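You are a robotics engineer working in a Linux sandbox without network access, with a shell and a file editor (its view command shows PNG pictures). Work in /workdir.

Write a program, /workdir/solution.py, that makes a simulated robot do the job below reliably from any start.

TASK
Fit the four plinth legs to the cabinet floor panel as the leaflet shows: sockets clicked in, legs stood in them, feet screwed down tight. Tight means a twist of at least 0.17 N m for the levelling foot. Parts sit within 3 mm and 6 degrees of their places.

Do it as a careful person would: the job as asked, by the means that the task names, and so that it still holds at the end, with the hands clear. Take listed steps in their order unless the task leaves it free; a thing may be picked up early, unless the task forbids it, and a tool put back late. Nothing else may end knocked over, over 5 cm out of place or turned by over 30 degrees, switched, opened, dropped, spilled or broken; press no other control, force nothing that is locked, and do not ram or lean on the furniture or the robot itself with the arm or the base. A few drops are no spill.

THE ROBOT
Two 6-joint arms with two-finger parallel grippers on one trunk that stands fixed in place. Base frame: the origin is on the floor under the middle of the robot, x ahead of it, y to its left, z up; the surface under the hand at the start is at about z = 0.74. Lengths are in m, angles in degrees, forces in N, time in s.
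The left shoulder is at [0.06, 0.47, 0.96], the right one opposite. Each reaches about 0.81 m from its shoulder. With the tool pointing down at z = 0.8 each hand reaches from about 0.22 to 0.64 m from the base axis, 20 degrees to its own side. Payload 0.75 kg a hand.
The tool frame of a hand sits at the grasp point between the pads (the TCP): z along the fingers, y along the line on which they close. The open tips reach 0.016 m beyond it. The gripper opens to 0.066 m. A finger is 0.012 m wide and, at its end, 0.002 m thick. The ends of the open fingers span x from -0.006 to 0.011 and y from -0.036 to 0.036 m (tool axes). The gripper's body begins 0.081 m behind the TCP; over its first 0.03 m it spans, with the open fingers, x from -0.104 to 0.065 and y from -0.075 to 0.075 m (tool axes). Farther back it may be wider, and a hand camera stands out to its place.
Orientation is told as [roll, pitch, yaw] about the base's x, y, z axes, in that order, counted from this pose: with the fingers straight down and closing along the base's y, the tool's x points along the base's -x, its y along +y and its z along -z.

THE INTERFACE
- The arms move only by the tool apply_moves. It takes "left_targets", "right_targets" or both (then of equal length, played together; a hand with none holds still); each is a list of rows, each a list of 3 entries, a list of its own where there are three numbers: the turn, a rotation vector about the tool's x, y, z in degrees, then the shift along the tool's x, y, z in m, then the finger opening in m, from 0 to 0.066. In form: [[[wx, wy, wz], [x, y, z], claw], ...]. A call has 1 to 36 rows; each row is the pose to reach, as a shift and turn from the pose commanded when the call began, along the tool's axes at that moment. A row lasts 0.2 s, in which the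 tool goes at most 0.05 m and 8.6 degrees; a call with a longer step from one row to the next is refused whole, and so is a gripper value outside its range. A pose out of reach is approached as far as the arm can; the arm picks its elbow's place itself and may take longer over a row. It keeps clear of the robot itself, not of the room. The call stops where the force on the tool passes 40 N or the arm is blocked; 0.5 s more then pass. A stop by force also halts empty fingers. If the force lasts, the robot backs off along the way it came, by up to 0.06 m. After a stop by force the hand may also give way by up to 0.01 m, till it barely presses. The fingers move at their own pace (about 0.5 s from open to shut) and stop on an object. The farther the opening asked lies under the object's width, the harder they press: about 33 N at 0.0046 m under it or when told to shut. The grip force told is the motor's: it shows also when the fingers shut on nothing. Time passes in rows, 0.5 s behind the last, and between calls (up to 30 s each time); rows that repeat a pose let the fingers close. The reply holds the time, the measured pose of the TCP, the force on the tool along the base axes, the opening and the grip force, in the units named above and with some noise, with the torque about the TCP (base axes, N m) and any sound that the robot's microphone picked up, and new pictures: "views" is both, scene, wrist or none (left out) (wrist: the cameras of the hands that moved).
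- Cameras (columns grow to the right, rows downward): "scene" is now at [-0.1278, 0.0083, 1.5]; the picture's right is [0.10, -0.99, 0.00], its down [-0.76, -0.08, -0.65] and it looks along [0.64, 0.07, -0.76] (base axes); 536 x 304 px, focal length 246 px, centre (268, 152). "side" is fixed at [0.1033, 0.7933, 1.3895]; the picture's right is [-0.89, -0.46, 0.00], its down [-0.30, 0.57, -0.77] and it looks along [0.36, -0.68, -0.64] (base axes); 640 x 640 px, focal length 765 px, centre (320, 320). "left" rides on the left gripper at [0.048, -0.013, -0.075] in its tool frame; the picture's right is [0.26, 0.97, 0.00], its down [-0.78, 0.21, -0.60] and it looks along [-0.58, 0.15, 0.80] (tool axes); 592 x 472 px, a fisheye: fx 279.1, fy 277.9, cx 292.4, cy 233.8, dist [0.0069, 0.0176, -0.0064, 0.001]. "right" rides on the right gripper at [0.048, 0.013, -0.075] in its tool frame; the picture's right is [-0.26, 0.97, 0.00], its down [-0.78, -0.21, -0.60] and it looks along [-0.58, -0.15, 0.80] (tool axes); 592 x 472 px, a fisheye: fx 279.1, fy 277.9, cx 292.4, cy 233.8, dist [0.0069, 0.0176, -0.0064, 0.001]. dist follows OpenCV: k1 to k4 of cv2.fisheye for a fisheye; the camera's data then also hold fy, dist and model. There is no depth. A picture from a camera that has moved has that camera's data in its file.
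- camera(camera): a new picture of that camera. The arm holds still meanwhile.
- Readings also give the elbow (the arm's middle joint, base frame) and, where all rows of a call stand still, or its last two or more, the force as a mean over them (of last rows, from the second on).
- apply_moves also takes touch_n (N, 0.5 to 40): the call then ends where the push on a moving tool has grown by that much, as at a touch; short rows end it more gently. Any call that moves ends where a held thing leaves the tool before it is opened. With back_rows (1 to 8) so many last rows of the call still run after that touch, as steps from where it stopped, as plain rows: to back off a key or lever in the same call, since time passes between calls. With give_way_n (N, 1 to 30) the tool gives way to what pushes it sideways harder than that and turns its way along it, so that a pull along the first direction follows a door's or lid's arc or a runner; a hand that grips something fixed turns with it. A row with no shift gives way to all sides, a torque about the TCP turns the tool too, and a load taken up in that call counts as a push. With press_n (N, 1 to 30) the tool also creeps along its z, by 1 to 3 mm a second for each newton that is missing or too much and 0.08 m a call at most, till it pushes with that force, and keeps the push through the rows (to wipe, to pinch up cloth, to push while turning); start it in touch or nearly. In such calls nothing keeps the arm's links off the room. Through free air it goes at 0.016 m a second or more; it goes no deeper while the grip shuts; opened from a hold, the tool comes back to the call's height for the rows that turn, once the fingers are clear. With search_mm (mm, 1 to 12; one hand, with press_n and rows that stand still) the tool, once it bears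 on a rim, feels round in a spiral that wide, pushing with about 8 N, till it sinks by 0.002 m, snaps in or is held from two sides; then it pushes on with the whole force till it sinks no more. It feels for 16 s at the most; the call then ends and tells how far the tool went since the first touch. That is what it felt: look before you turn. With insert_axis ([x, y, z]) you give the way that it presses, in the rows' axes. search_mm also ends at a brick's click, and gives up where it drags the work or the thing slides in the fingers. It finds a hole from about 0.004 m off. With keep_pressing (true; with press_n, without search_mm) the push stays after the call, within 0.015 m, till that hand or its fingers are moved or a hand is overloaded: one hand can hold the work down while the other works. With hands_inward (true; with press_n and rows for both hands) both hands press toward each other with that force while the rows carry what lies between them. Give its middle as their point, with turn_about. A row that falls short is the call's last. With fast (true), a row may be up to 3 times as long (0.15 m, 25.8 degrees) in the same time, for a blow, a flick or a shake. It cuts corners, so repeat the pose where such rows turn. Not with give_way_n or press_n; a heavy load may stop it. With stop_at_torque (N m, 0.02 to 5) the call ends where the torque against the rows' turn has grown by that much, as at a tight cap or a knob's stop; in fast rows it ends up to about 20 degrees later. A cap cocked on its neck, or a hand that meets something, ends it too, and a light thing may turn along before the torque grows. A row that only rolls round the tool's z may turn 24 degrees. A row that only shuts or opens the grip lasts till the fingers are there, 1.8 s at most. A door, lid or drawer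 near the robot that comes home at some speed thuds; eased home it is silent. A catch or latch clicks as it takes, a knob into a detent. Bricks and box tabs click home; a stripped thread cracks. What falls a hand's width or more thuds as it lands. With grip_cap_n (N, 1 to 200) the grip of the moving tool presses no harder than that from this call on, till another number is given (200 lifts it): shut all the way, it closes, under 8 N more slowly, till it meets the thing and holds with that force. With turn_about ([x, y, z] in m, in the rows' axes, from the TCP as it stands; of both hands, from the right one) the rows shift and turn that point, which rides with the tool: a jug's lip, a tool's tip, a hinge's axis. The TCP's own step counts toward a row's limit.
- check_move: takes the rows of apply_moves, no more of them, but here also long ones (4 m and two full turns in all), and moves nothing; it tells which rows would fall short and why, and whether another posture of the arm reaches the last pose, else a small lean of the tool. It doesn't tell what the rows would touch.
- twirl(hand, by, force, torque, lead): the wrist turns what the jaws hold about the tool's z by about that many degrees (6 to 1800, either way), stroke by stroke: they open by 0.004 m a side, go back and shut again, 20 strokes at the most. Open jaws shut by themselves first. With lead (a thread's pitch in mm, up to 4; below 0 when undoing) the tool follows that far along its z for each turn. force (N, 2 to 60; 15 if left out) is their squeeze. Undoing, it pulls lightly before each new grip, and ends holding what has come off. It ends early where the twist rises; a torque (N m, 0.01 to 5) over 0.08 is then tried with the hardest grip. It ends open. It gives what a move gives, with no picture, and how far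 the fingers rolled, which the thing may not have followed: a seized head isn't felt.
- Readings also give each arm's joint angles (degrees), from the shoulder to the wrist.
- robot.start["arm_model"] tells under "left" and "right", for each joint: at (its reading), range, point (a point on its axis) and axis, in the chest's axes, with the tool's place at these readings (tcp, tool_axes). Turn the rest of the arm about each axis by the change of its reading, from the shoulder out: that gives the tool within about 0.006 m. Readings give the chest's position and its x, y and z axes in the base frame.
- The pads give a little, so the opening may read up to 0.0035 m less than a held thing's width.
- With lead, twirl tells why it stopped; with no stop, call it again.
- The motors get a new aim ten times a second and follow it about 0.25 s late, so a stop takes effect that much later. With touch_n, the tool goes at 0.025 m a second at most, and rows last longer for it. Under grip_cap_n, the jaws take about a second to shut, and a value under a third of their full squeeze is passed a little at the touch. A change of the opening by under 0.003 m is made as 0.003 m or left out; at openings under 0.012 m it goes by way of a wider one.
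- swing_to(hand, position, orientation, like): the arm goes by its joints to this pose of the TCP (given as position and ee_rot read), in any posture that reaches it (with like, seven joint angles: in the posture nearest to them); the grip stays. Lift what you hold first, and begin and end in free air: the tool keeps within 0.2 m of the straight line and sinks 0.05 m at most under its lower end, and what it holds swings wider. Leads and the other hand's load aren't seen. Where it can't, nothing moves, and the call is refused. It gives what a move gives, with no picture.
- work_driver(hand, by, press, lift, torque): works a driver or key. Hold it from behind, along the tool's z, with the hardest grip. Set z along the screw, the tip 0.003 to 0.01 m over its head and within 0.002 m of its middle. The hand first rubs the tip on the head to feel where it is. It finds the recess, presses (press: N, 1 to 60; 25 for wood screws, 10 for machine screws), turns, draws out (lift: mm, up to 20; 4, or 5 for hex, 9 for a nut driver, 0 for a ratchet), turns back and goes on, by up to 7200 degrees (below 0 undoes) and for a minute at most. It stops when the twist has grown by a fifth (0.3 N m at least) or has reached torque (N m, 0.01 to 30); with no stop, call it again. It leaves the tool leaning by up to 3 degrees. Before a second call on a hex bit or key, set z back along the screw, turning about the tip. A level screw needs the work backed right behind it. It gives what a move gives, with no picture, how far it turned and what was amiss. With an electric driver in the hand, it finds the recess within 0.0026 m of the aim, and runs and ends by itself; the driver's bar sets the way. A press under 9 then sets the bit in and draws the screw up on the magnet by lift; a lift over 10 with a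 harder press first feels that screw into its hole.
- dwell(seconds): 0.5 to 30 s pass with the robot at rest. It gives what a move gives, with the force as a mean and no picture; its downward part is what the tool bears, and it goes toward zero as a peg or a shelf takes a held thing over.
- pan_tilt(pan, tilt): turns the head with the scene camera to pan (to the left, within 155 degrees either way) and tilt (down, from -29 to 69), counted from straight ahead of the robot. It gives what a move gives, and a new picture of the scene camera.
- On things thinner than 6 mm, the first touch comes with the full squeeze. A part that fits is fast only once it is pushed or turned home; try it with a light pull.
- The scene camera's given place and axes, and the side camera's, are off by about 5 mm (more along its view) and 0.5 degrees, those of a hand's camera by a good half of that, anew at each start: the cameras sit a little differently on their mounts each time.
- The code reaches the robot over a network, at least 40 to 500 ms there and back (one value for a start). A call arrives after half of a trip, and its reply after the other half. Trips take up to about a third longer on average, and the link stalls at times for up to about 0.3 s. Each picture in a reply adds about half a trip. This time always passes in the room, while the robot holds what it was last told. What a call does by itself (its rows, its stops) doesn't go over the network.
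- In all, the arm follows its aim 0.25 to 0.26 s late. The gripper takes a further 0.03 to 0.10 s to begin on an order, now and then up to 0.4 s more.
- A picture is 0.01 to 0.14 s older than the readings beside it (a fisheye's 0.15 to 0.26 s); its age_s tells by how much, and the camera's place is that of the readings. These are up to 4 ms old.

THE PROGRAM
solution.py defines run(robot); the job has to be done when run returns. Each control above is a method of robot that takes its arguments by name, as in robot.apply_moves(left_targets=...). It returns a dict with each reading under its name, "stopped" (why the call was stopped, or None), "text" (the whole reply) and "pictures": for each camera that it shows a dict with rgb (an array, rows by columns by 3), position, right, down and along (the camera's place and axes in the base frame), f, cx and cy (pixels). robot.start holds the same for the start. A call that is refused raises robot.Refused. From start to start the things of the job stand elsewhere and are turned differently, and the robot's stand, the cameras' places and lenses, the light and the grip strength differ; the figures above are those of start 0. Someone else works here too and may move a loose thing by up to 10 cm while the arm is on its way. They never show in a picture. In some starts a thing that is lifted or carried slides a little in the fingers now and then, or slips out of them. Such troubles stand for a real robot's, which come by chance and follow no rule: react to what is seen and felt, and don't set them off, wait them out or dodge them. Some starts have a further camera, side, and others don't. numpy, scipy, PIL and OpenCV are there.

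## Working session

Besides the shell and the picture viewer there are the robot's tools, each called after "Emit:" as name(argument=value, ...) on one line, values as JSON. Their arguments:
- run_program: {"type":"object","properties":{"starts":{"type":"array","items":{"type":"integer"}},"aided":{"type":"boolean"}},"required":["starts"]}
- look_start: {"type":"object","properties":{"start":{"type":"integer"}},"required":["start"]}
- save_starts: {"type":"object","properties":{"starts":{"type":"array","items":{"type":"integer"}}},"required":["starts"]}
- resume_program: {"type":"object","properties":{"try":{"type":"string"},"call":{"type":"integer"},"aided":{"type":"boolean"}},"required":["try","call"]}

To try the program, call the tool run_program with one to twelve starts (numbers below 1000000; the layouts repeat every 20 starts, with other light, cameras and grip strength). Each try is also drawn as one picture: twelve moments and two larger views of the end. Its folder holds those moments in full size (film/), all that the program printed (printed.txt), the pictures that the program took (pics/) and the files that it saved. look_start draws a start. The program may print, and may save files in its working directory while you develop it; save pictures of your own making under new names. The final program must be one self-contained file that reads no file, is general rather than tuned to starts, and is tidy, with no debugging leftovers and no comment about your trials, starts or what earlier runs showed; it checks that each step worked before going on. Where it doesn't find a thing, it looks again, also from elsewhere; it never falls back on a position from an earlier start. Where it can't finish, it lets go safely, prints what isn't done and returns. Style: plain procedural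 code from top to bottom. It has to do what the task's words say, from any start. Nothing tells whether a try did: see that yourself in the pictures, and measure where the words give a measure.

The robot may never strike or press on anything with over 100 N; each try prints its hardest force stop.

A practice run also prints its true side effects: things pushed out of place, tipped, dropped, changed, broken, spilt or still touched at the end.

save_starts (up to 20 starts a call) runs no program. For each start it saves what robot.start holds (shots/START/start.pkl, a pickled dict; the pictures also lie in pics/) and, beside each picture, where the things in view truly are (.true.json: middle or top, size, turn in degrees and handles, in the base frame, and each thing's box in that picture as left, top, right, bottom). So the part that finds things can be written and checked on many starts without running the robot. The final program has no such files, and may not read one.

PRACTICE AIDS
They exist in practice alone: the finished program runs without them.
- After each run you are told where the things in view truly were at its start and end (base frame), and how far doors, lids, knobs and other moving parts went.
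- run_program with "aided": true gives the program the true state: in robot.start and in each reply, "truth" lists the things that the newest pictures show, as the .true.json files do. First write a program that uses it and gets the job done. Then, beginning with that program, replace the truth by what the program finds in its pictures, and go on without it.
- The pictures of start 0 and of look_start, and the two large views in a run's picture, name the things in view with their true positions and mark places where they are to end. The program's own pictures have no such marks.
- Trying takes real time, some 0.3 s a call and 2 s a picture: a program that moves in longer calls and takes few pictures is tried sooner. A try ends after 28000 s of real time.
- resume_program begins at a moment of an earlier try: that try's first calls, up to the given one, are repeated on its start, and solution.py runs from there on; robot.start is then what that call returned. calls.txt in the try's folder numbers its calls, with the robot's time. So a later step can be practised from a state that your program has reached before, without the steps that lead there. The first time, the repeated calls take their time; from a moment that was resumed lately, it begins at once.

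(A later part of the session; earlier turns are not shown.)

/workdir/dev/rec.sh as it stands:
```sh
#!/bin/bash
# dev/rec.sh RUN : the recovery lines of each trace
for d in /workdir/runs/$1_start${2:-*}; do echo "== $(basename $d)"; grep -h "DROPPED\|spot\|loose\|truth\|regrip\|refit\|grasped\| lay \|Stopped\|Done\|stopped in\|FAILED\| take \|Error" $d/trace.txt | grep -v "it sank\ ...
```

Emit:
run_program(starts=[0,3,9], aided=true)

```text
start 0: the program ran to its end; ended at 1211 s after 800 calls; force stops 2, the hardest at 44 N; side effects: none; picture: runs/049_start0/film.png
truly, at the start (base frame, m): cabinet floor panel middle [0.529, 0.057, 0.749], turned -81.0 degrees; plinth leg middle [0.558, 0.435, 0.796], turned -107.0 degrees; plinth leg middle [0.542, -0.249, 0.796], turned -77.0 degrees; plinth leg middle [0.534, 0.357, 0.796], turned -107.0 degrees; plinth leg middle [0.56, -0.329, 0.796], turned -77.0 degrees; leg socket middle [0.396, 0.485, 0.776], turned -107.0 degrees; levelling foot middle [0.477, 0.46, 0.764], turned -107.0 degrees; leg socket middle [0.376, -0.287, 0.776], turned -77.0 degrees; levelling foot middle [0.459, -0.268, 0.764], turned -77.0 degrees; leg socket middle [0.371, 0.407, 0.776], turned -107.0 degrees; levelling foot middle [0.452, 0.382, 0.764], turned -107.0 degrees; leg socket middle [0.394, -0.367, 0.776], turned -77.0 degrees; levelling foot middle [0.477, -0.348, 0.764], turned -77.0 degrees; parts rack middle [0.465, 0.421, 0.754], turned -107.0 degrees; parts rack middle [0.468, -0.308, 0.754], turned -77.0 degrees
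truly, at the end (base frame, m): cabinet floor panel middle [0.409, 0.066, 0.749], turned -101.0 degrees; plinth leg middle [0.557, 0.435, 0.796], turned -107.0 degrees; plinth leg middle [0.541, -0.249, 0.796], turned -77.0 degrees; plinth leg middle [0.394, 0.212, 0.775], turned -19.0 degrees; plinth leg middle [0.56, -0.329, 0.796], turned -77.0 degrees; leg socket middle [0.52, 0.202, 0.767], turned -101.0 degrees; levelling foot middle [0.477, 0.462, 0.764], turned -104.0 degrees; leg socket middle [0.298, -0.069, 0.767], turned 79.0 degrees; levelling foot middle [0.46, -0.27, 0.764], turned -70.0 degrees; leg socket middle [0.359, 0.235, 0.767], turned -101.0 degrees; levelling foot middle [0.451, 0.382, 0.764], turned -109.0 degrees; leg socket middle [0.459, -0.102, 0.767], turned -102.0 degrees; levelling foot middle [0.477, -0.349, 0.764], turned -77.0 degrees; parts rack middle [0.464, 0.421, 0.754], turned -107.0 degrees; parts rack middle [0.468, -0.309, 0.754], turned -77.0 degrees
Stopped: a fallen leg is not to be found. Not done: far left leg, far right leg, near left leg, near right leg, far left foot, far right foot, near left foot, near right foot.

start 3: the program ran to its end; ended at 1013 s after 587 calls; force stops 0; side effects: none; picture: runs/049_start3/film.png
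truly, at the start (base frame, m): cabinet floor panel middle [0.463, 0.045, 0.749], turned -94.0 degrees; plinth leg middle [0.553, 0.471, 0.796], turned -78.0 degrees; plinth leg middle [0.59, -0.283, 0.796], turned -83.0 degrees; plinth leg middle [0.569, 0.391, 0.796], turned -78.0 degrees; plinth leg middle [0.6, -0.364, 0.796], turned -83.0 degrees; leg socket middle [0.386, 0.436, 0.776], turned -78.0 degrees; levelling foot middle [0.469, 0.453, 0.764], turned -78.0 degrees; leg socket middle [0.421, -0.303, 0.776], turned -83.0 degrees; levelling foot middle [0.506, -0.293, 0.764], turned -83.0 degrees; leg socket middle [0.403, 0.355, 0.776], turned -78.0 degrees; levelling foot middle [0.486, 0.373, 0.764], turned -78.0 degrees; leg socket middle [0.431, -0.384, 0.776], turned -83.0 degrees; levelling foot middle [0.515, -0.374, 0.764], turned -83.0 degrees; parts rack middle [0.478, 0.413, 0.754], turned -78.0 degrees; parts rack middle [0.51, -0.333, 0.754], turned -83.0 degrees
truly, at the end (base frame, m): cabinet floor panel middle [0.414, 0.058, 0.749], turned -105.0 degrees; plinth leg middle [0.55, 0.472, 0.796], turned -79.0 degrees; plinth leg middle [0.59, -0.283, 0.796], turned -83.0 degrees; plinth leg middle [0.7, 0.219, 0.757], turned 142.0 degrees; plinth leg middle [0.6, -0.364, 0.796], turned -83.0 degrees; leg socket middle [0.534, 0.186, 0.767], turned -105.0 degrees; levelling foot middle [0.467, 0.455, 0.764], turned -79.0 degrees; leg socket middle [0.294, -0.07, 0.767], turned -105.0 degrees; levelling foot middle [0.505, -0.293, 0.764], turned -83.0 degrees; leg socket middle [0.376, 0.229, 0.767], turned -105.0 degrees; levelling foot middle [0.483, 0.374, 0.764], turned -79.0 degrees; leg socket middle [0.453, -0.113, 0.767],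 turned -106.0 degrees; levelling foot middle [0.515, -0.375, 0.764], turned -83.0 degrees; parts rack middle [0.474, 0.415, 0.754], turned -79.0 degrees; parts rack middle [0.51, -0.334, 0.754], turned -83.0 degrees
Stopped: a fallen leg lies where the hand cannot take it. Not done: far left leg, far right leg, near left leg, near right leg, far left foot, far right foot, near left foot, near right foot.

start 9: the program ran to its end; ended at 153 s after 83 calls; force stops 0; side effects: none; picture: runs/049_start9/film.png
truly, at the start (base frame, m): cabinet floor panel middle [0.472, 0.041, 0.749], turned -89.0 degrees; plinth leg middle [0.609, 0.445, 0.796], turned -85.0 degrees; plinth leg middle [0.5, -0.29, 0.796], turned -94.0 degrees; plinth leg middle [0.617, 0.363, 0.796], turned -85.0 degrees; plinth leg middle [0.494, -0.372, 0.796], turned -94.0 degrees; leg socket middle [0.44, 0.43, 0.776], turned -85.0 degrees; levelling foot middle [0.525, 0.437, 0.764], turned -85.0 degrees; leg socket middle [0.33, -0.278, 0.776], turned -94.0 degrees; levelling foot middle [0.415, -0.284, 0.764], turned -94.0 degrees; leg socket middle [0.447, 0.348, 0.776], turned -85.0 degrees; levelling foot middle [0.532, 0.356, 0.764], turned -85.0 degrees; leg socket middle [0.325, -0.36, 0.776], turned -94.0 degrees; levelling foot middle [0.409, -0.366, 0.764], turned -94.0 degrees; parts rack middle [0.528, 0.397, 0.754], turned -85.0 degrees; parts rack middle [0.412, -0.325, 0.754], turned -94.0 degrees
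truly, at the end (base frame, m): cabinet floor panel middle [0.472, 0.041, 0.749], turned -89.0 degrees; plinth leg middle [0.609, 0.445, 0.796], turned -85.0 degrees; plinth leg middle [0.5, -0.29, 0.796], turned -94.0 degrees; plinth leg middle [0.616, 0.364, 0.796], turned -85.0 degrees; plinth leg middle [0.494, -0.372, 0.796], turned -94.0 degrees; leg socket middle [0.44, 0.431, 0.776], turned -85.0 degrees; levelling foot middle [0.525, 0.438, 0.764], turned -85.0 degrees; leg socket middle [0.33, -0.278, 0.776], turned -94.0 degrees; levelling foot middle [0.415, -0.284, 0.764], turned -94.0 degrees; leg socket middle [0.448, 0.35, 0.777], turned -65.0 degrees; levelling foot middle [0.532, 0.356, 0.764], turned -85.0 degrees; leg socket middle [0.325, -0.36, 0.776], turned -94.0 degrees; levelling foot middle [0.409, -0.366, 0.764], turned -94.0 degrees; parts rack middle [0.412, -0.325, 0.754], turned -94.0 degrees; parts rack middle [0.528, 0.397, 0.754], turned -85.0 degrees
Stopped: a fallen socket lies where the hand cannot take it. Not done: near left socket, near right socket, far left socket, far right socket, far left leg, far right leg, near left leg, near right leg, far left foot, far right foot, near left foot, near right foot.
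```

```bash
cd /workdir && sed -i 's#refit.\* 0.9#truth.*0.767\\\\|grasped.* 3[56].[0-9]0$\\\\|spot\\\\|refit.* 0.[89]#' dev/rec.sh; dev/rec.sh 049 0 135; dev/rec.sh 049 3 135 | tail -7;  dev/rec.sh 049 9 135
```

```text
== 049_start0
  61 L DROPPED socket <404.6 232.5 915.7 yaw -17.2 lean 179.0>
  82 L  loose socket <406.8 233.3 768.1 yaw -138.2 lean 0.7> 0.95 [(186, 1), (185, 1), (183, 1), (183, 1), (159, 1), (131, 1)]
  82 -    truth leg socket [0.413, 0.238, 0.777] -108.00 0 [0.758, 0.797]
  83 L  regrip True in part <0.0 0.0 24.0 yaw 180.0 lean 180.0> tool <407.0 233.5 792.1 yaw 41.8 lean 179.3> [-0.2 0.7 41.8]
 187 R DROPPED socket <423.5 -179.0 916.3 yaw 14.2 lean 179.6>
 208 R  loose socket <305.1 -237.5 768.5 yaw 59.8 lean 172.8> 0.98 [(173, 173), (168, 173), (157, 173), (151, 173), (40, 106), (37, 24)
 208 -    truth leg socket [0.309, -0.246, 0.762] 149.00 173 [0.739, 0.785]
 209 R  regrip False in part <-2.7 -4.7 1.0 yaw 60.0 lean 30.0> tool <310.6 -237.6 768.1 yaw -0.4 lean 156.0> [-3.4 23.8 -1.1]
 216 R   refit <304.1 -238.6 771.2 yaw 59.3 lean 172.2> 0.79
 220 R  grasped [-1.3 -0.4 -0.7] [-0.0 0.0 -0.1] 53.60
 226 R  lay 111 <471.9 -79.3 791.7 yaw -45.1 lean 141.0> [-15.4 -36.9 -43.3]
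 257 R  loose socket <467.6 -73.1 784.4 yaw -168.6 lean 105.2> 0.78 [(119, 105), (119, 105), (105, 105), (103, 104), (96, 105), (87, 10
 257 -    truth leg socket [0.48, -0.09, 0.784] 71.00 105 [0.742, 0.825]
 258 R  regrip False in part <0.0 3.2 7.1 yaw -90.0 lean 100.0> tool <472.7 -78.9 785.6 yaw -47.2 lean 152.9> [19.4 19.9 -44.2]
 263 R   refit <467.2 -73.7 784.9 yaw -176.3 lean 104.4> 0.61
 266 R   refit <467.3 -73.7 785.6 yaw 175.2 lean 104.3> 0.64
 272 R  grasped [-1.2 0.8 -0.7] [0.1 0.1 0.1] 54.00
 278 R  lay 24 <473.1 -81.3 784.2 yaw -30.0 lean 123.9> [-14.7 -54.7 -27.5]
 307 R  loose socket <462.7 -76.9 767.4 yaw -47.3 lean 1.1> 0.98 [(198, 1), (197, 1), (197, 1), (186, 1), (119, 1), (117, 6)]
 307 -    truth leg socket [0.469, -0.088, 0.778] -19.00 0 [0.758, 0.797]
 308 R  regrip True in part <0.0 0.0 24.0 yaw -0.0 lean 180.0> tool <462.7 -76.5 791.4 yaw -47.3 lean 178.9> [-1.0 -0.5 -47.3]
 463 L DROPPED socket <441.6 378.0 916.3 yaw -17.5 lean 178.9>
 484 L  loose socket <462.4 405.1 786.2 yaw 97.3 lean 30.1> 0.80 [(143, 30), (141, 30), (131, 30), (97, 30), (93, 30), (37, 38)]
 484 -    truth leg socket [0.472, 0.409, 0.794] -173.00 30 [0.763, 0.826]
 485 L  regrip True in part <0.0 0.0 24.0 yaw -120.0 lean 170.0> tool <474.2 407.4 806.9 yaw -18.5 lean 157.6> [-13.2 18.2 -20.5]
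 546 R DROPPED socket <421.2 -241.7 918.1 yaw 14.9 lean 179.8>
 568 R  loose socket <406.7 -242.8 778.6 yaw -167.5 lean 24.5> 0.87 [(148, 25), (148, 25), (116, 24), (115, 23), (106, 23), (106, 24)]
 568 -    truth leg socket [0.406, -0.254, 0.787] -78.00 24 [0.758, 0.816]
 569 R  regrip True in part <0.0 0.0 24.0 yaw 180.0 lean 180.0> tool <396.9 -244.5 800.4 yaw 12.5 lean 155.5> [1.6 -24.5 12.6]
 575 R   refit <406.2 -243.6 779.3 yaw -167.0 lean 24.1> 0.74
 578 R   refit <406.1 -243.4 779.4 yaw -167.2 lean 24.1> 0.75
 632 L  grasped [-0.5 0.6 -0.1] [-0.0 -0.0 0.2] 32.40
 638 L DROPPED leg <530.6 248.1 993.0 yaw 0.5 lean 159.3>
 658 L  loose leg <554.3 240.6 758.4 yaw 56.0 lean 90.9> 0.87 [(341, 91), (334, 91), (135, 97), (78, 94), (-104, 0), (-105, 0)]
 658 -    truth plinth leg [0.592, 0.289, 0.757] -34.00 90 [0.737, 0.777]
 659 L  regrip False in part <-11.8 0.0 55.4 yaw -0.0 lean 50.0> tool <586.2 286.0 769.2 yaw 56.0 lean 140.5> [24.4 -32.9 51.7]
 675 L  grasped [-0.8 -1.0 -4.6] [0.4 -0.3 0.7] 32.60
 682 L  lay 90 <382.5 212.0 785.7 yaw 90.8 lean 140.3> [31.3 -30.9 86.8]
 687 L    move 2 [6.7 0.8 10.0]  -> [383.0 210.1 808.4] [31.2 -31.9 86.7] F [0.9 -2.4 1.6] g 32.00 stopped in row 2 (left hand): the fo
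 689 L    move 2 [12.0 1.9 17.6]  -> [383.8 209.7 807.6] [30.8 -32.1 86.7] F [1.7 -2.7 1.1] g 32.00 stopped in row 2 (left hand): the f
 711 L  loose leg <382.7 132.6 776.4 yaw 72.9 lean 92.5> 0.94 [(345, 92), (329, 92), (188, 94), (152, 94), (-99, 0), (-116, 0)]
 711 -    truth plinth leg [0.406, 0.187, 0.775] -14.00 90 [0.755, 0.795]
 712 L  regrip False in part <-8.0 0.0 44.0 yaw -0.0 lean 90.0> tool <397.1 174.6 782.3 yaw 72.9 lean 165.7> [10.5 11.1 72.8]
 723 L  grasped [0.3 0.6 0.3] [0.0 0.1 -0.2] 32.20
 729 L  lay 90 <382.6 195.6 783.4 yaw 89.8 lean 179.9> [0.1 -0.1 89.8]
 759 L  loose leg <502.8 207.0 758.7 yaw 6.5 lean 3.2> 0.39 [(-91, 3), (-97, 3), (-102, 3), (-108, 3), (-130, 0), (-130, 0)]
 772 L  loose leg <342.8 240.7 762.8 yaw 112.9 lean 3.6> 0.47 [(-30, 4), (-45, 4), (-51, 4), (-86, 4), (-88, 90), (-94, 2)]
 784 L  loose leg <354.9 228.6 759.2 yaw -71.8 lean 0.7> 0.39 [(-65, 1), (-68, 1), (-71, 0), (-71, 0), (-89, 90), (-92, 1)]
 784 -    truth plinth leg [0.394, 0.212, 0.775] -19.00 90 [0.751, 0.799]
 796 L  loose leg <533.6 181.8 763.0 yaw -14.1> 0.23 [(-126, 0), (-127, 0), (-128, 0), (-137, 0), (-137, 0), (-142, 0)]
Stopped: a fallen leg is not to be found. 
 499 R  loose socket <441.7 -388.3 765.9 yaw 5.5 lean 1.1> 0.96 [(149, 1), (149, 1), (148, 1), (148, 1), (147, 1), (135, 1)]
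 499 -    truth leg socket [0.43, -0.386, 0.776] -83.00 0 [0.757, 0.796]
 500 R  regrip True in part <0.0 0.0 24.0 yaw -0.0 lean 180.0> tool <441.8 -387.8 789.9 yaw 5.5 lean 178.9> [-1.1 0.4 5.5]
 557 L  grasped [-0.0 -0.5 0.2] [0.3 -0.1 -0.3] 32.80
 563 L DROPPED leg <563.8 321.5 992.7 yaw 12.2 lean 158.0>
 583 L  loose leg <683.5 200.2 760.7 yaw 52.9 lean 90.8> 0.87 [(342, 91), (337, 90), (173, 91), (112, 96), (109, 96), (-57, 90)]
 583 -    truth plinth leg [0.7, 0.219, 0.757] 142.00 90 [0.737, 0.777]
== 049_start9
  59 L DROPPED socket <439.4 331.0 911.4 yaw 5.5 lean 179.4>
  80 L  loose socket <444.4 349.7 771.1 yaw 129.6 lean 52.3> 0.92 [(165, 52), (163, 52), (154, 52), (72, 51), (15, 112), (2, 116)]
  80 -    truth leg socket [0.448, 0.35, 0.777] -65.00 52 [0.734, 0.82]
```

```bash
cd /workdir && ls dev tmp | head -80 && cat dev/build.sh && wc -l dev/*.py solution.py
```

```text
dev:
a_head.py
ab.py
b_vision.py
build.sh
c_arm.py
cmp.py
d_task.py
e1.py
e2.py
e3.py
e4.py
e5.py
e_loose.py
ev.py
f_job.py
geo.py
harvest.py
harvest_loose.py
lib0.py
mont.py
off.sh
pics.py
rec.sh
replay.py
t_off.py
vis0.py
x1.py
x_drop.py
x_rec.py
z_dev.py

tmp:
037_start40.now
037_start42.now
037_start44.now
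037_start47.now
037_start49.now
037_start50.now
037_start51.now
037_start52.now
037_start53.now
037_start55.now
037_start57.now
037_start59.now
_off.py
a.png
a.py
base.py
cal.py
col.py
d_task_012.py
dev_033
dev_037
dev_044
dev_046
drag.py
e50.py
e51.py
e52.py
e53.py
e54.py
e55.py
e56.py
edit1.py
edit2.py
edit3.py
edit4.py
edit5.py
edit6.py
edit7.py
edit8.py
fing.py
fit_005_start9.pkl
h1.err
h2.err
l.png
loose
m.png
m1.png
#!/bin/bash
# dev/build.sh [final] : joins the pieces into solution.py
cd /workdir
if [ "$1" = final ]; then cat dev/a_head.py dev/b_vision.py dev/c_arm.py dev/d_task.py dev/e_loose.py dev/f_job.py | grep -v '# DEV' > solution.py
else cat dev/a_head.py dev/b_vision.py dev/c_arm.py dev/d_task.py dev/e_loose.py dev/f_job.py dev/z_dev.py $1 > solution.py; fi
python3 -c "import ast;ast.parse(open('/workdir/solution.py').read())"
   144 dev/a_head.py
    38 dev/ab.py
   317 dev/b_vision.py
   185 dev/c_arm.py
    19 dev/cmp.py
   346 dev/d_task.py
    21 dev/e1.py
    33 dev/e2.py
    21 dev/e3.py
    12 dev/e4.py
    23 dev/e5.py
   209 dev/e_loose.py
    19 dev/ev.py
   209 dev/f_job.py
    25 dev/geo.py
    24 dev/harvest.py
    17 dev/harvest_loose.py
    52 dev/lib0.py
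    15 dev/mont.py
    11 dev/pics.py
    54 dev/replay.py
    31 dev/t_off.py
   105 dev/vis0.py
    51 dev/x1.py
    51 dev/x_drop.py
    24 dev/x_rec.py
   101 dev/z_dev.py
  1535 solution.py
  3692 total
```

```bash
cd /workdir && cat dev/a_head.py dev/b_vision.py
```

```text
"""Fit the four plinth legs to the cabinet floor panel: sockets, then legs, then feet.

Poses are 4x4 matrices in the base frame, lengths are in m and angles in degrees.
A thing's own frame has z up and x along the rack or across the panel.
"""
import itertools
import math

import cv2
import numpy as np
from scipy.optimize import least_squares
from scipy.spatial import ConvexHull
from scipy.spatial.transform import Rotation

inv = np.linalg.inv
norm = np.linalg.norm


# ---------------------------------------------------------------- poses

def pose(shift=(0, 0, 0), turn=(0, 0, 0)):
    result = np.eye(4)
    result[:3, :3] = Rotation.from_rotvec(np.array(turn, float), degrees=True).as_matrix()
    result[:3, 3] = shift
    return result


def flat(x, y, z, yaw=0.0):
    return pose((x, y, z), (0, 0, yaw))


def turn_about(point, turn):
    return pose(point, turn) @ pose(-np.asarray(point))


def carry(frame, points):
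    return np.asarray(points) @ frame[:3, :3].T + frame[:3, 3]


def turn_of(frame):
    return Rotation.from_matrix(frame[:3, :3]).as_rotvec(degrees=True)


def yaw_of(frame):
    """Heading of a frame, taken from its y axis."""
    return math.degrees(math.atan2(-frame[0, 1], frame[1, 1]))


def lean_of(frame):
    return math.degrees(math.acos(np.clip(frame[2, 2], -1, 1)))


def wrap(angle, period):
    return (angle + period / 2) % period - period / 2


def polygon(sides, radius, phase=0.0):
    angles = np.radians(phase + np.arange(sides) * 360 / sides)
    return radius * np.stack([np.cos(angles), np.sin(angles)], 1)


def rectangle(half_x, half_y):
    return np.array([(half_x, half_y), (-half_x, half_y), (-half_x, -half_y), (half_x, -half_y)])


# ---------------------------------------------------------------- the kit and the robot

TABLE_Z = 0.74
PANEL_Z = TABLE_Z + 0.018
RACK_Z = TABLE_Z + 0.028
PANEL_HALF = (0.1325, 0.21)
RACK_HALF = (0.125, 0.082)
CORNER = (0.082, 0.155)
HOLES = [(sx * CORNER[0], sy * CORNER[1] + dy) for sx in (-1, 1) for sy in (-1, 1) for dy in (-0.015, 0.015)]
RACK_ROWS = {"socket": (-0.085, 0.0), "foot": (0.0, -0.022), "leg": (0.085, -0.024)}
RACK_COLUMN = 0.041
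RACK_HOLES = [((RACK_ROWS[kind][0], column * RACK_COLUMN), radius) for column in (-1, 1)
              for kind, radius in (("socket", 0.021), ("foot", 0.013), ("leg", 0.0155))]
BOARDS = ("panel", "rack")

# Each kind is a list of upright prisms (outline, bottom, top) and a list of openings (outline, height).
PRISMS = {
    "panel": [(rectangle(*PANEL_HALF), -0.018, 0.0)],
    "rack": [(rectangle(*RACK_HALF), -0.028, 0.0)],
    "socket": [(polygon(48, 0.028), 0.0, 0.005), (polygon(6, 0.0215), 0.005, 0.028)],
    "leg": [(polygon(48, 0.017), 0.024, 0.105)],
    "foot": [(polygon(12, 0.026), 0.0228, 0.036)],
}
PRISMS["whole socket"] = [(polygon(8, 0.0048) + (0, y), -0.011, 0.0) for y in (-0.015, 0.015)] + PRISMS["socket"]
PRISMS["whole leg"] = [(polygon(6, 0.0149), 0.0, 0.024)] + PRISMS["leg"]
PRISMS["whole foot"] = [(polygon(24, 0.0118), 0.0, 0.0228)] + PRISMS["foot"]
OPENINGS = {
    "panel": [(polygon(16, 0.00525) + hole, 0.0) for hole in HOLES],
    "rack": [(polygon(24, radius) + middle, 0.0) for middle, radius in RACK_HOLES],
    "socket": [(polygon(6, 0.0155), 0.028)],
    "leg": [(polygon(32, 0.0124), 0.105)],
    "foot": [],
}

HANDS = ("left", "right")
SIDE = {"left": 1, "right": -1}
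DOWN = pose(turn=(0, 180, 0))
WRIST = (0.0, 0.0, -0.2)
OPEN = 0.066

# A finger in tool axes, in mm, with y counted outward from its pad.
FINGER_EDGES = [((9.1, 0, 16), (-0.7, 0, 16), (0, -1, 1)),
                ((-0.7, 0, 16), (-25, 6.8, -51.1), (-1, -1, 0)),
                ((9.1, 2.1, 16), (17.6, 20.3, -26.1), (1, 1, 0))]
FINGER_HULLS = [[(-0.7, 0, 16), (9.1, 0, 16), (-0.7, 2.1, 16), (9.1, 2.1, 16), (26, 0, -65), (26, 37, -65),
                 (-30, 8, -65), (-30, 37, -65), (-12, 0, -65)],
                [(x, y, z) for x, z in ((20, -42), (33, -48), (40, -60), (40, -85), (-30, -85), (-30, -65)) for y in (0, 38)]]

LONGEST_REACH = 0.59
OFFSET_SPREAD = (0.7, 0.8, 0.1, 1.0, 3.0, 2.0, 3.0)
WIDE, FINE = (32, 20, 12, 6, 3, 2), (14, 8, 4, 2, 2)

# For each kind, above its origin: where it is gripped and where it ends. Above the panel: where its origin
# ends up and where it stands as it begins to enter.
GRIP_Z = {"socket": 0.024, "leg": 0.087, "foot": 0.041}
GRIP_WIDTH = {"socket": 0.036, "leg": 0.033, "foot": 0.049}
GRIP_YAWS = {"socket": (0, -60, 60), "leg": (0, -20, 20, -40, 40), "foot": (-15, 15, -45, 45)}
LEAST_TILT = {"socket": 0, "leg": 20, "foot": 0}
SYMMETRY = {"socket": 180, "leg": 60, "foot": 30}
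SEAT_Z = {"socket": 0.0, "leg": 0.005, "foot": 0.088}
ENTRY_Z = {"socket": 0.011, "leg": 0.028, "foot": 0.110}
CARRY_Z = {"socket": 0.91, "leg": 0.98, "foot": 0.97}
SLIDES = [pose((x, 0, z), (0, turn, 0)) for turn in (0, -9, 9, -18, 18) for z in (0, 0.006) for x in (0, -0.005, 0.005)]
NUDGES = ((0, 0, 0), (0, 0, 0), (0.003, 0, 0), (0, 0.003, 0), (-0.003, 0, 0), (0, -0.003, 0), (0, 0, 0))
CLEAR_Z = 0.96
NEAR, FAR = -1, 1
STEPS = (("socket", NEAR), ("socket", FAR), ("leg", FAR), ("leg", NEAR), ("foot", FAR), ("foot", NEAR))
FOOT_TORQUE = 0.33
ASKEW = (-12, 8)
NEAREST_X = 0.24

# For a fallen part: the ways it comes to rest (lean and spin), the heights at which it can be gripped to turn it,
# its width there and the leans at which it can be laid down again.
RESTS = {"socket": ((0, 0), (24, 0), (50, 0), (50, 90), (111, 30), (111, 90), (111, 150), (180, 0)),
         "leg": ((0, 0), (90, 0), (180, 0)),
         "foot": ((0, 0), (55, 15), (90, 15), (180, 0))}
HANDLE_Z = {"socket": (0.0025,), "leg": (0.085, 0.06, 0.04), "foot": (0.0294,)}
HANDLE_WIDTH = dict(GRIP_WIDTH, socket=0.055)
LAY_LEANS = {"socket": (24, 40, 55, 111, 125), "leg": (0, 90), "foot": (55, 0, 70, 90, 105)}


# ---------------------------------------------------------------- pictures

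def pixels(view, points):
    """Where points, given in the camera's frame, show in the picture."""
    x, y, z = np.moveaxis(points, -1, 0)
    if view.get("model") == "fisheye":
        radius = np.maximum(np.hypot(x, y), 1e-9)
        angle = np.arctan2(radius, z)
        scale = angle * np.polyval([*view["dist"][::-1], 1], np.minimum(angle, 1.5) ** 2) / radius
    else:
        scale = 1 / np.maximum(z, 1e-6)
    return np.stack([view["cx"] + view["f"] * x * scale, view["cy"] + view.get("fy", view["f"]) * y * scale], -1)


def fisheye_rays(view, spots):
    x, y = (spots[..., 0] - view["cx"]) / view["f"], (spots[..., 1] - view["cy"]) / view["fy"]
    bent = np.maximum(np.hypot(x, y), 1e-9)
    angle = bent
    for _ in range(6):
        angle = bent / np.polyval([*view["dist"][::-1], 1], angle ** 2)
    return np.stack([x * np.sin(angle) / bent, y * np.sin(angle) / bent, np.cos(angle)], -1)


def sample(image, spots):
    """Image values at pixel positions of any shape; 0 outside the image."""
    listed = np.clip(spots.reshape(-1, 2), -10, 5000).astype(np.float32)
    padded = np.vstack([listed, np.zeros((-len(listed) % 512 or 512, 2), np.float32)]).reshape(-1, 512, 2)
    values = cv2.remap(image, padded, None, cv2.INTER_LINEAR)
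    return values.reshape(-1, *image.shape[2:])[:len(listed)].reshape(spots.shape[:-1] + image.shape[2:])


def ramp(values, low, high):
    return np.clip((values - low) / (high - low), 0, 1)


def stated_pose(picture):
    stated = pose(picture["position"])
    stated[:3, :3] = Rotation.from_matrix(np.array([picture[axis] for axis in ("right", "down", "along")]).T).as_matrix()
    return stated


# Edge channels, as mixes of red, green and blue: black parts against wood or panel, plain shade,
# panel against wood, grey legs against wood or panel.
AGAINST_GROUND, SHADE, WHITENESS, WARMTH = range(4)
CHANNELS = np.array([(1.4, 0.3, -0.7), (0.3, 0.4, 0.3), (-0.3, 0.2, 1.1), (2.4, 0.3, -1.7)], np.float32).T


def table_colour(rgb):
    """The colour of the wood, which is much warmer than the greys and whites of a picture whatever its cast."""
    colours = cv2.blur(rgb, (5, 5))[::4, ::4].reshape(-1, 3) + 1
    colours = colours[colours.sum(1) > 0.1 * np.percentile(colours.sum(1), 95)]
    warmth, light = np.log(colours[:, 0] / colours[:, 2]), colours.sum(1)
    bound = min(np.percentile(warmth, 20) + 0.42, np.percentile(warmth, 95))
    return np.median(colours[(warmth >= bound) & (light > np.percentile(light, 30))], 0)


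def make_view(picture, blockers=()):
    """A picture with its colours scaled by the table's, and with what is known to block the sight."""
    rgb = picture["rgb"].astype(np.float32)
    image = (rgb / table_colour(rgb) * (1.0, 0.77, 0.5)).astype(np.float32)
    red, _, blue = np.moveaxis(cv2.GaussianBlur(image, (0, 0), 0.7), -1, 0)
    warm = ramp((red - blue) / (red + 0.05), 0.2, 0.32)
    colours = {"wood": warm * ramp(red, 0.35, 0.5),
               "lit wood": warm * ramp(red, 0.7, 0.95),
               "dim wood": warm * (1 - ramp(red, 0.7, 0.95)),
               "white": (1 - warm) * ramp(red, 0.7, 0.9),
               "dark": np.maximum(1 - ramp(red, 0.3, 0.45), (1 - warm) * (1 - ramp(red, 0.55, 0.7))),
               "grey": (1 - warm) * ramp(red, 0.25, 0.38) * (1 - ramp(red, 0.8, 1.0))}
    colours["plastic"] = np.maximum(colours["dark"], colours["grey"])
    colours["ground"] = colours["wood"] + colours["white"]
    view = dict(picture, image=image @ CHANNELS, blockers=list(blockers))
    clear = np.ones(red.shape, np.float32)
    if view.get("model") == "fisheye":
        spots = np.moveaxis(np.mgrid[1.5:red.shape[1]:4, 1.5:red.shape[0]:4], 0, -1).swapaxes(0, 1)
        rays = fisheye_rays(view, spots)
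        free = ~hidden(rays.reshape(-1, 3), view["blockers"]).reshape(spots.shape[:2]) & (rays[..., 2] > 0.53)
        clear = cv2.resize(free.astype(np.float32), red.shape[::-1])
    view["colours"] = {name: ((2.5 * share - 1.5) * clear).astype(np.float32) for name, share in colours.items()}
    view["clear"] = clear
    return view


# ---------------------------------------------------------------- shapes as a camera sees them

def hull(points, margin):
    """The planes round a convex body, moved outward by the margin."""
    planes = np.unique(ConvexHull(points).equations.round(7), axis=0)
    return planes - (0, 0, 0, margin)


def prism_hull(outline, bottom, top, margin):
    outline = outline[::max(1, len(outline) // 24)]
    return hull([(x, y, z) for x, y in outline for z in (bottom, top)], margin)


OUTER_HULLS = {kind: [prism_hull(*prism, 0.0008) for prism in prisms] for kind, prisms in PRISMS.items()}
INNER_HULLS = {kind: [prism_hull(*prism, -0.0003) for prism in prisms] for kind, prisms in PRISMS.items()}


def finger_hulls(opening):
    return [hull((np.array(points) / 1000 + (0, opening / 2, 0)) * (1, side, 1), 0.0008)
            for points in FINGER_HULLS for side in (-1, 1)]


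def placed(hulls, frame):
    return [planes @ inv(frame) for planes in hulls]


def hidden(points, hulls):
    """Which points, given in the camera's frame, lie behind or within one of the bodies."""
    result = np.zeros(len(points), bool)
    for planes in hulls:
        slope = points @ planes[:, :3].T
        crossing = -planes[:, 3] / np.where(np.abs(slope) < 1e-12, 1e-12, slope)
        enter = np.where(slope < 0, crossing, 0).max(1)
        leave = np.where(slope >= 0, crossing, 1).min(1)
        result |= np.maximum(enter, 0) < np.minimum(leave, 1)
    return result


def along_edge(start, end, outward, channel, sign, spacing):
    """Rows of: point, direction, outward direction, colour channel, sign of the outward step (0: either),
    and whether the edge surely shows."""
    start, end = np.array(start, float), np.array(end, float)
    length = norm(end - start)
    count = max(1, round(length / spacing))
    rows = np.tile(np.r_[start, (end - start) / length, outward, channel, sign, channel != SHADE], (count, 1))
    rows[:, :3] += (np.arange(count)[:, None] + 0.5) / count * (end - start)
    return rows


def edges_of(kind, eye):
    """The edges of one thing that show from the eye, in the thing's frame."""
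    found = []
    for index, (outline, bottom, top) in enumerate(PRISMS[kind]):
        contour, crease = (AGAINST_GROUND, 1, 0.0025), (SHADE, -1, 0.0025)
        if kind in BOARDS:
            contour = crease = (WHITENESS if kind == "panel" else SHADE, -1, 0.004)
        elif "leg" in kind:
            contour = (WARMTH, 0, 0.0012 if (kind, index) == ("whole leg", 0) else 0.0025)
        ends = np.roll(outline, -1, 0)
        normals = (ends - outline)[:, ::-1] * (1, -1)
        facing = ((eye[:2] - outline) * normals).sum(1) > 0
        rows = []
        for i, (a, b) in enumerate(zip(outline, ends)):
            outward = (*normals[i] / norm(normals[i]), 0)
            for z, shows in ((top, eye[2] > top), (bottom, eye[2] < bottom)):
                if facing[i] != shows and (shows or kind not in BOARDS):
                    rows.append(along_edge((*a, z), (*b, z), outward, *contour))
                elif facing[i] and shows and kind in (*BOARDS, "socket"):
                    rows.append(along_edge((*a, z), (*b, z), outward, *crease))
            if facing[i] != facing[i - 1] and kind not in BOARDS:
                spoke = a - outline.mean(0)
                rows.append(along_edge((*a, bottom), (*a, top), (*spoke / norm(spoke), 0), *contour))
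        rows = np.vstack(rows)
        others = placed([planes for k, planes in enumerate(INNER_HULLS[kind]) if k != index], pose(-eye))
        found.append(rows[~hidden(rows[:, :3] - eye, others)])
    rim = (AGAINST_GROUND, -1, 0.004) if kind == "rack" else crease
    for outline, height in OPENINGS[kind.split()[-1]] if eye[2] > PRISMS[kind][-1][2] else []:
        for a, b in zip(outline, np.roll(outline, -1, 0)):
            inward = (b - a)[::-1] * (-1, 1) / norm(b - a)
            found.append(along_edge((*a, height), (*b, height), (*inward, 0), *rim))
    return np.vstack(found)


def group_edges(group, eye):
    """The edges of a group, a list of (kind, pose), that show from the eye."""
    bodies = [placed(OUTER_HULLS[kind], pose(-eye) @ frame) if kind not in BOARDS else [] for kind, frame in group]
    found = []
    for index, (kind, frame) in enumerate(group):
        rows = edges_of(kind, carry(inv(frame), eye))
        rows[:, :9] = (rows[:, :9].reshape(-1, 3) @ frame[:3, :3].T).reshape(-1, 9)
        rows[:, :3] += frame[:3, 3]
        found.append(rows[~hidden(rows[:, :3] - eye, sum(bodies[:index] + bodies[index + 1:], []))])
    rows = np.vstack(found)
    rows[:, 11] *= ~hidden(3 * (rows[:, :3] + 0.003 * rows[:, 6:9] - eye), sum(bodies, []))
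    return rows


def finger_edges(opening):
    rows = []
    for side in (-1, 1):
        for start, end, outward in FINGER_EDGES:
            a, b = ((np.array(point) / 1000 + (0, opening / 2, 0)) * (1, side, 1) for point in (start, end))
            rows.append(along_edge(a, b, np.array(outward) * (1, side, 1), AGAINST_GROUND, 1, norm(b - a) / 16)[2:-2])
    return np.vstack(rows)


# ---------------------------------------------------------------- fine fit to edges

def match_edges(view, rows, frame, reach, blockers):
    """For each visible edge point: the nearest like step in the picture, within reach (pixels)."""
    points = carry(frame, rows[:, :3])
    spots = pixels(view, points)
    height, width = view["clear"].shape
    visible = ((spots > 4) & (spots < (width - 5, height - 5))).all(1) & (points[:, 2] > 0.53 * norm(points, axis=1))
    visible &= ~hidden(points, blockers)
    rows, spots = rows[visible], spots[visible]
    tangent = pixels(view, carry(frame, rows[:, :3] + 1e-4 * rows[:, 3:6])) - spots
    tangent /= np.maximum(norm(tangent, axis=1, keepdims=True), 1e-12)
    normal = tangent[:, ::-1] * (1, -1)
    outward = pixels(view, carry(frame, rows[:, :3] + 1e-4 * rows[:, 6:9])) - spots
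    normal *= np.where((outward * normal).sum(1) < 0, -1, 1)[:, None]
    offsets = np.arange(-reach - 1.5, reach + 1.6, 0.5)
    lines = spots[:, None] + offsets[:, None] * normal[:, None]
    profile = sum(sample(view["image"], lines + k * tangent[:, None]) for k in (-1, 0, 1)) / 3
    profile = profile[np.arange(len(rows)), :, rows[:, 9].astype(int)]
    step = profile[:, 4:] - profile[:, :-4]
    step = np.where(rows[:, 10:11] == 0, np.abs(step), step * rows[:, 10:11])
    contrast = step / (profile[:, 4:] + profile[:, :-4] + 0.3)
    before, peak, after, offsets = step[:, :-2], step[:, 1:-1], step[:, 2:], offsets[3:-3]
    merit = np.minimum(contrast[:, 1:-1], 0.2) * np.exp(-(offsets / reach) ** 2)
    merit *= (peak >= before) & (peak > after) & (contrast[:, 1:-1] > 0.03)
    if blockers:
        rows[:, 11] *= sample(view["clear"], spots + 4 * normal) > 0.5
        merit *= (sample(view["clear"], lines[:, 3:-3]) > 0.3) | (reach <= 4)
    best = np.arange(len(rows)), merit.argmax(1)
    bend = np.minimum(before[best] - 2 * peak[best] + after[best], -1e-9)
    found = offsets[best[1]] + 0.25 * np.clip((before[best] - after[best]) / bend, -1, 1)
    weight = np.where(merit[best] > 0, ramp(contrast[:, 1:-1][best], 0.02, 0.1), 0)
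    return rows, spots + found[:, None] * normal, normal, weight


def fit_edges(view, edges, place, spread, reaches, blockers=None):
    """Find the numbers x, expected within +-spread, for which the edges at place(x) match the picture.

    edges(eye) lists the edges and place(x) is their pose in the camera's frame. Returns x, how many
    points of the outlines match and what share of the visible ones that is.
    """
    blockers = view["blockers"] if blockers is None else blockers
    spread = np.array(spread, float)
    x = np.zeros(len(spread))
    for reach in reaches:
        frame = place(x * spread)
        rows, targets, normal, weight = match_edges(view, edges(inv(frame)[:3, 3]), frame, reach, blockers)
        if (weight > 0).sum() < 8:
            return x * spread, 0, 0.0
        tolerance = max(0.5, reach / 4)

        def misfit(values):
            return ((pixels(view, carry(place(values * spread), rows[:, :3])) - targets) * normal).sum(1)

        for _ in range(4):
            error = misfit(x)
            slope = np.stack([(misfit(x + nudge) - error) / 0.01 for nudge in np.eye(len(x)) * 0.01], 1)
            trust = weight / (1 + (error / tolerance) ** 2) / (1.5 * tolerance) ** 2
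            x = x - np.linalg.solve(slope.T @ (slope * trust[:, None]) + np.eye(len(x)), slope.T @ (trust * error) + x)
    matched = ((weight > 0) & (np.abs(misfit(x)) < 1.2))[rows[:, 11] > 0]
    trace_fit(view, rows, targets, weight, misfit(x), place(x * spread))  # DEV
    return x * spread, int(matched.sum()), matched.sum() / max(len(matched), 16)


# ---------------------------------------------------------------- coarse search by colour

def colour_probes(group, eye):
    """Points on and round a group, with the colour that each should show: {(colour, z): [(x, y)]}."""
    listed = []
    for kind, frame in group:
        if kind == "panel":
            for colour, margin, z in (("white", -0.009, 0.0), ("wood", 0.012, -0.018)):
                corners = rectangle(PANEL_HALF[0] + margin, PANEL_HALF[1] + margin)
                rim = [a + (b - a) * t for a, b in zip(corners, np.roll(corners, -1, 0)) for t in np.arange(12) / 12]
                listed += [(colour, carry(frame, (x, y, z))) for x, y in rim]
            continue
        if kind == "rack":
            for middle, radius in RACK_HOLES:
                for colour, ring in (("dim wood", polygon(5, radius * 0.55)), ("lit wood", polygon(6, radius + 0.008))):
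                    listed += [(colour, carry(frame, (x, y, 0.0))) for x, y in ring + middle]
            continue
        if kind == "leg":
            inner = [("plastic", (x, y, z)) for z in (0.026, 0.103) for x, y in polygon(8, 0.012)]
            inner += [("grey", (x, y, 0.03)) for x, y in polygon(4, 0.01, 45)]
            outer = [(x, y, z) for z in (0.024, 0.104) for x, y in polygon(16, 0.024)]
        else:
            radius, z = (0.022, 0.004) if kind == "socket" else (0.019, 0.033)
            inner = [("dark", (x, y, z)) for x, y in np.vstack([polygon(9, radius), polygon(3, 0.008)])]
            outer = [(x, y, z - 0.003) for x, y in polygon(16, radius + 0.014)]
        listed += [(colour, carry(frame, point)) for colour, point in inner]
        listed += [("ground", carry(frame, point)) for point in outer]
    bodies = [planes for kind, frame in group if kind not in BOARDS
              for planes in placed(OUTER_HULLS[kind], pose(-eye) @ frame)]
    covered = hidden(np.array([point - eye for _, point in listed]) * 1.5, bodies)
    probes = {}
    for (colour, point), behind in zip(listed, covered):
        if colour in ("dark", "grey", "plastic") or not behind:
            probes.setdefault((colour, round(point[2], 3)), []).append(point[:2])
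    return probes


def search(view, camera, group, guess, span, turn, cell=0.003):
    """The best place for a group within span (x, y) and turn of the guess, and its score (1 is a full match)."""
    probes = colour_probes(group, carry(inv(guess), camera[:3, 3]))
    radius = max(math.hypot(x, y) for points in probes.values() for x, y in points)
    border = int(radius / cell) + 2
    nx, ny = (int(half / cell) + 1 for half in span)
    grid = np.moveaxis(np.mgrid[-nx - border:nx + border + 1, -ny - border:ny + border + 1, 0:1], 0, -1)[:, :, 0] * cell
    maps = {}
    for colour, z in probes:
        spots = pixels(view, carry(inv(camera), grid + guess[:3, 3] + (0, 0, z)))
        maps[colour, z] = cv2.blur(sample(view["colours"][colour], spots), (3, 3))
    total = sum(len(points) for points in probes.values())
    steps = int(turn / math.degrees(2 * cell / radius))
    best, best_score = guess, -1.0
    for yaw in yaw_of(guess) + np.linspace(-turn, turn, 2 * steps + 1) * (steps > 0):
        score = np.zeros((2 * nx + 1, 2 * ny + 1), np.float32)
        rotation = flat(0, 0, 0, yaw)[:2, :2]
        for key, points in probes.items():
            for x, y in points:
                i, j = np.rint(rotation @ (x, y) / cell).astype(int) + border
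                score += maps[key][i:i + 2 * nx + 1, j:j + 2 * ny + 1]
        i, j = np.unravel_index(score.argmax(), score.shape)
        if score[i, j] / total > best_score:
            best_score = float(score[i, j] / total)
            best = flat(*guess[:3, 3] + ((i - nx) * cell, (j - ny) * cell, 0), yaw)
    return best, best_score
```

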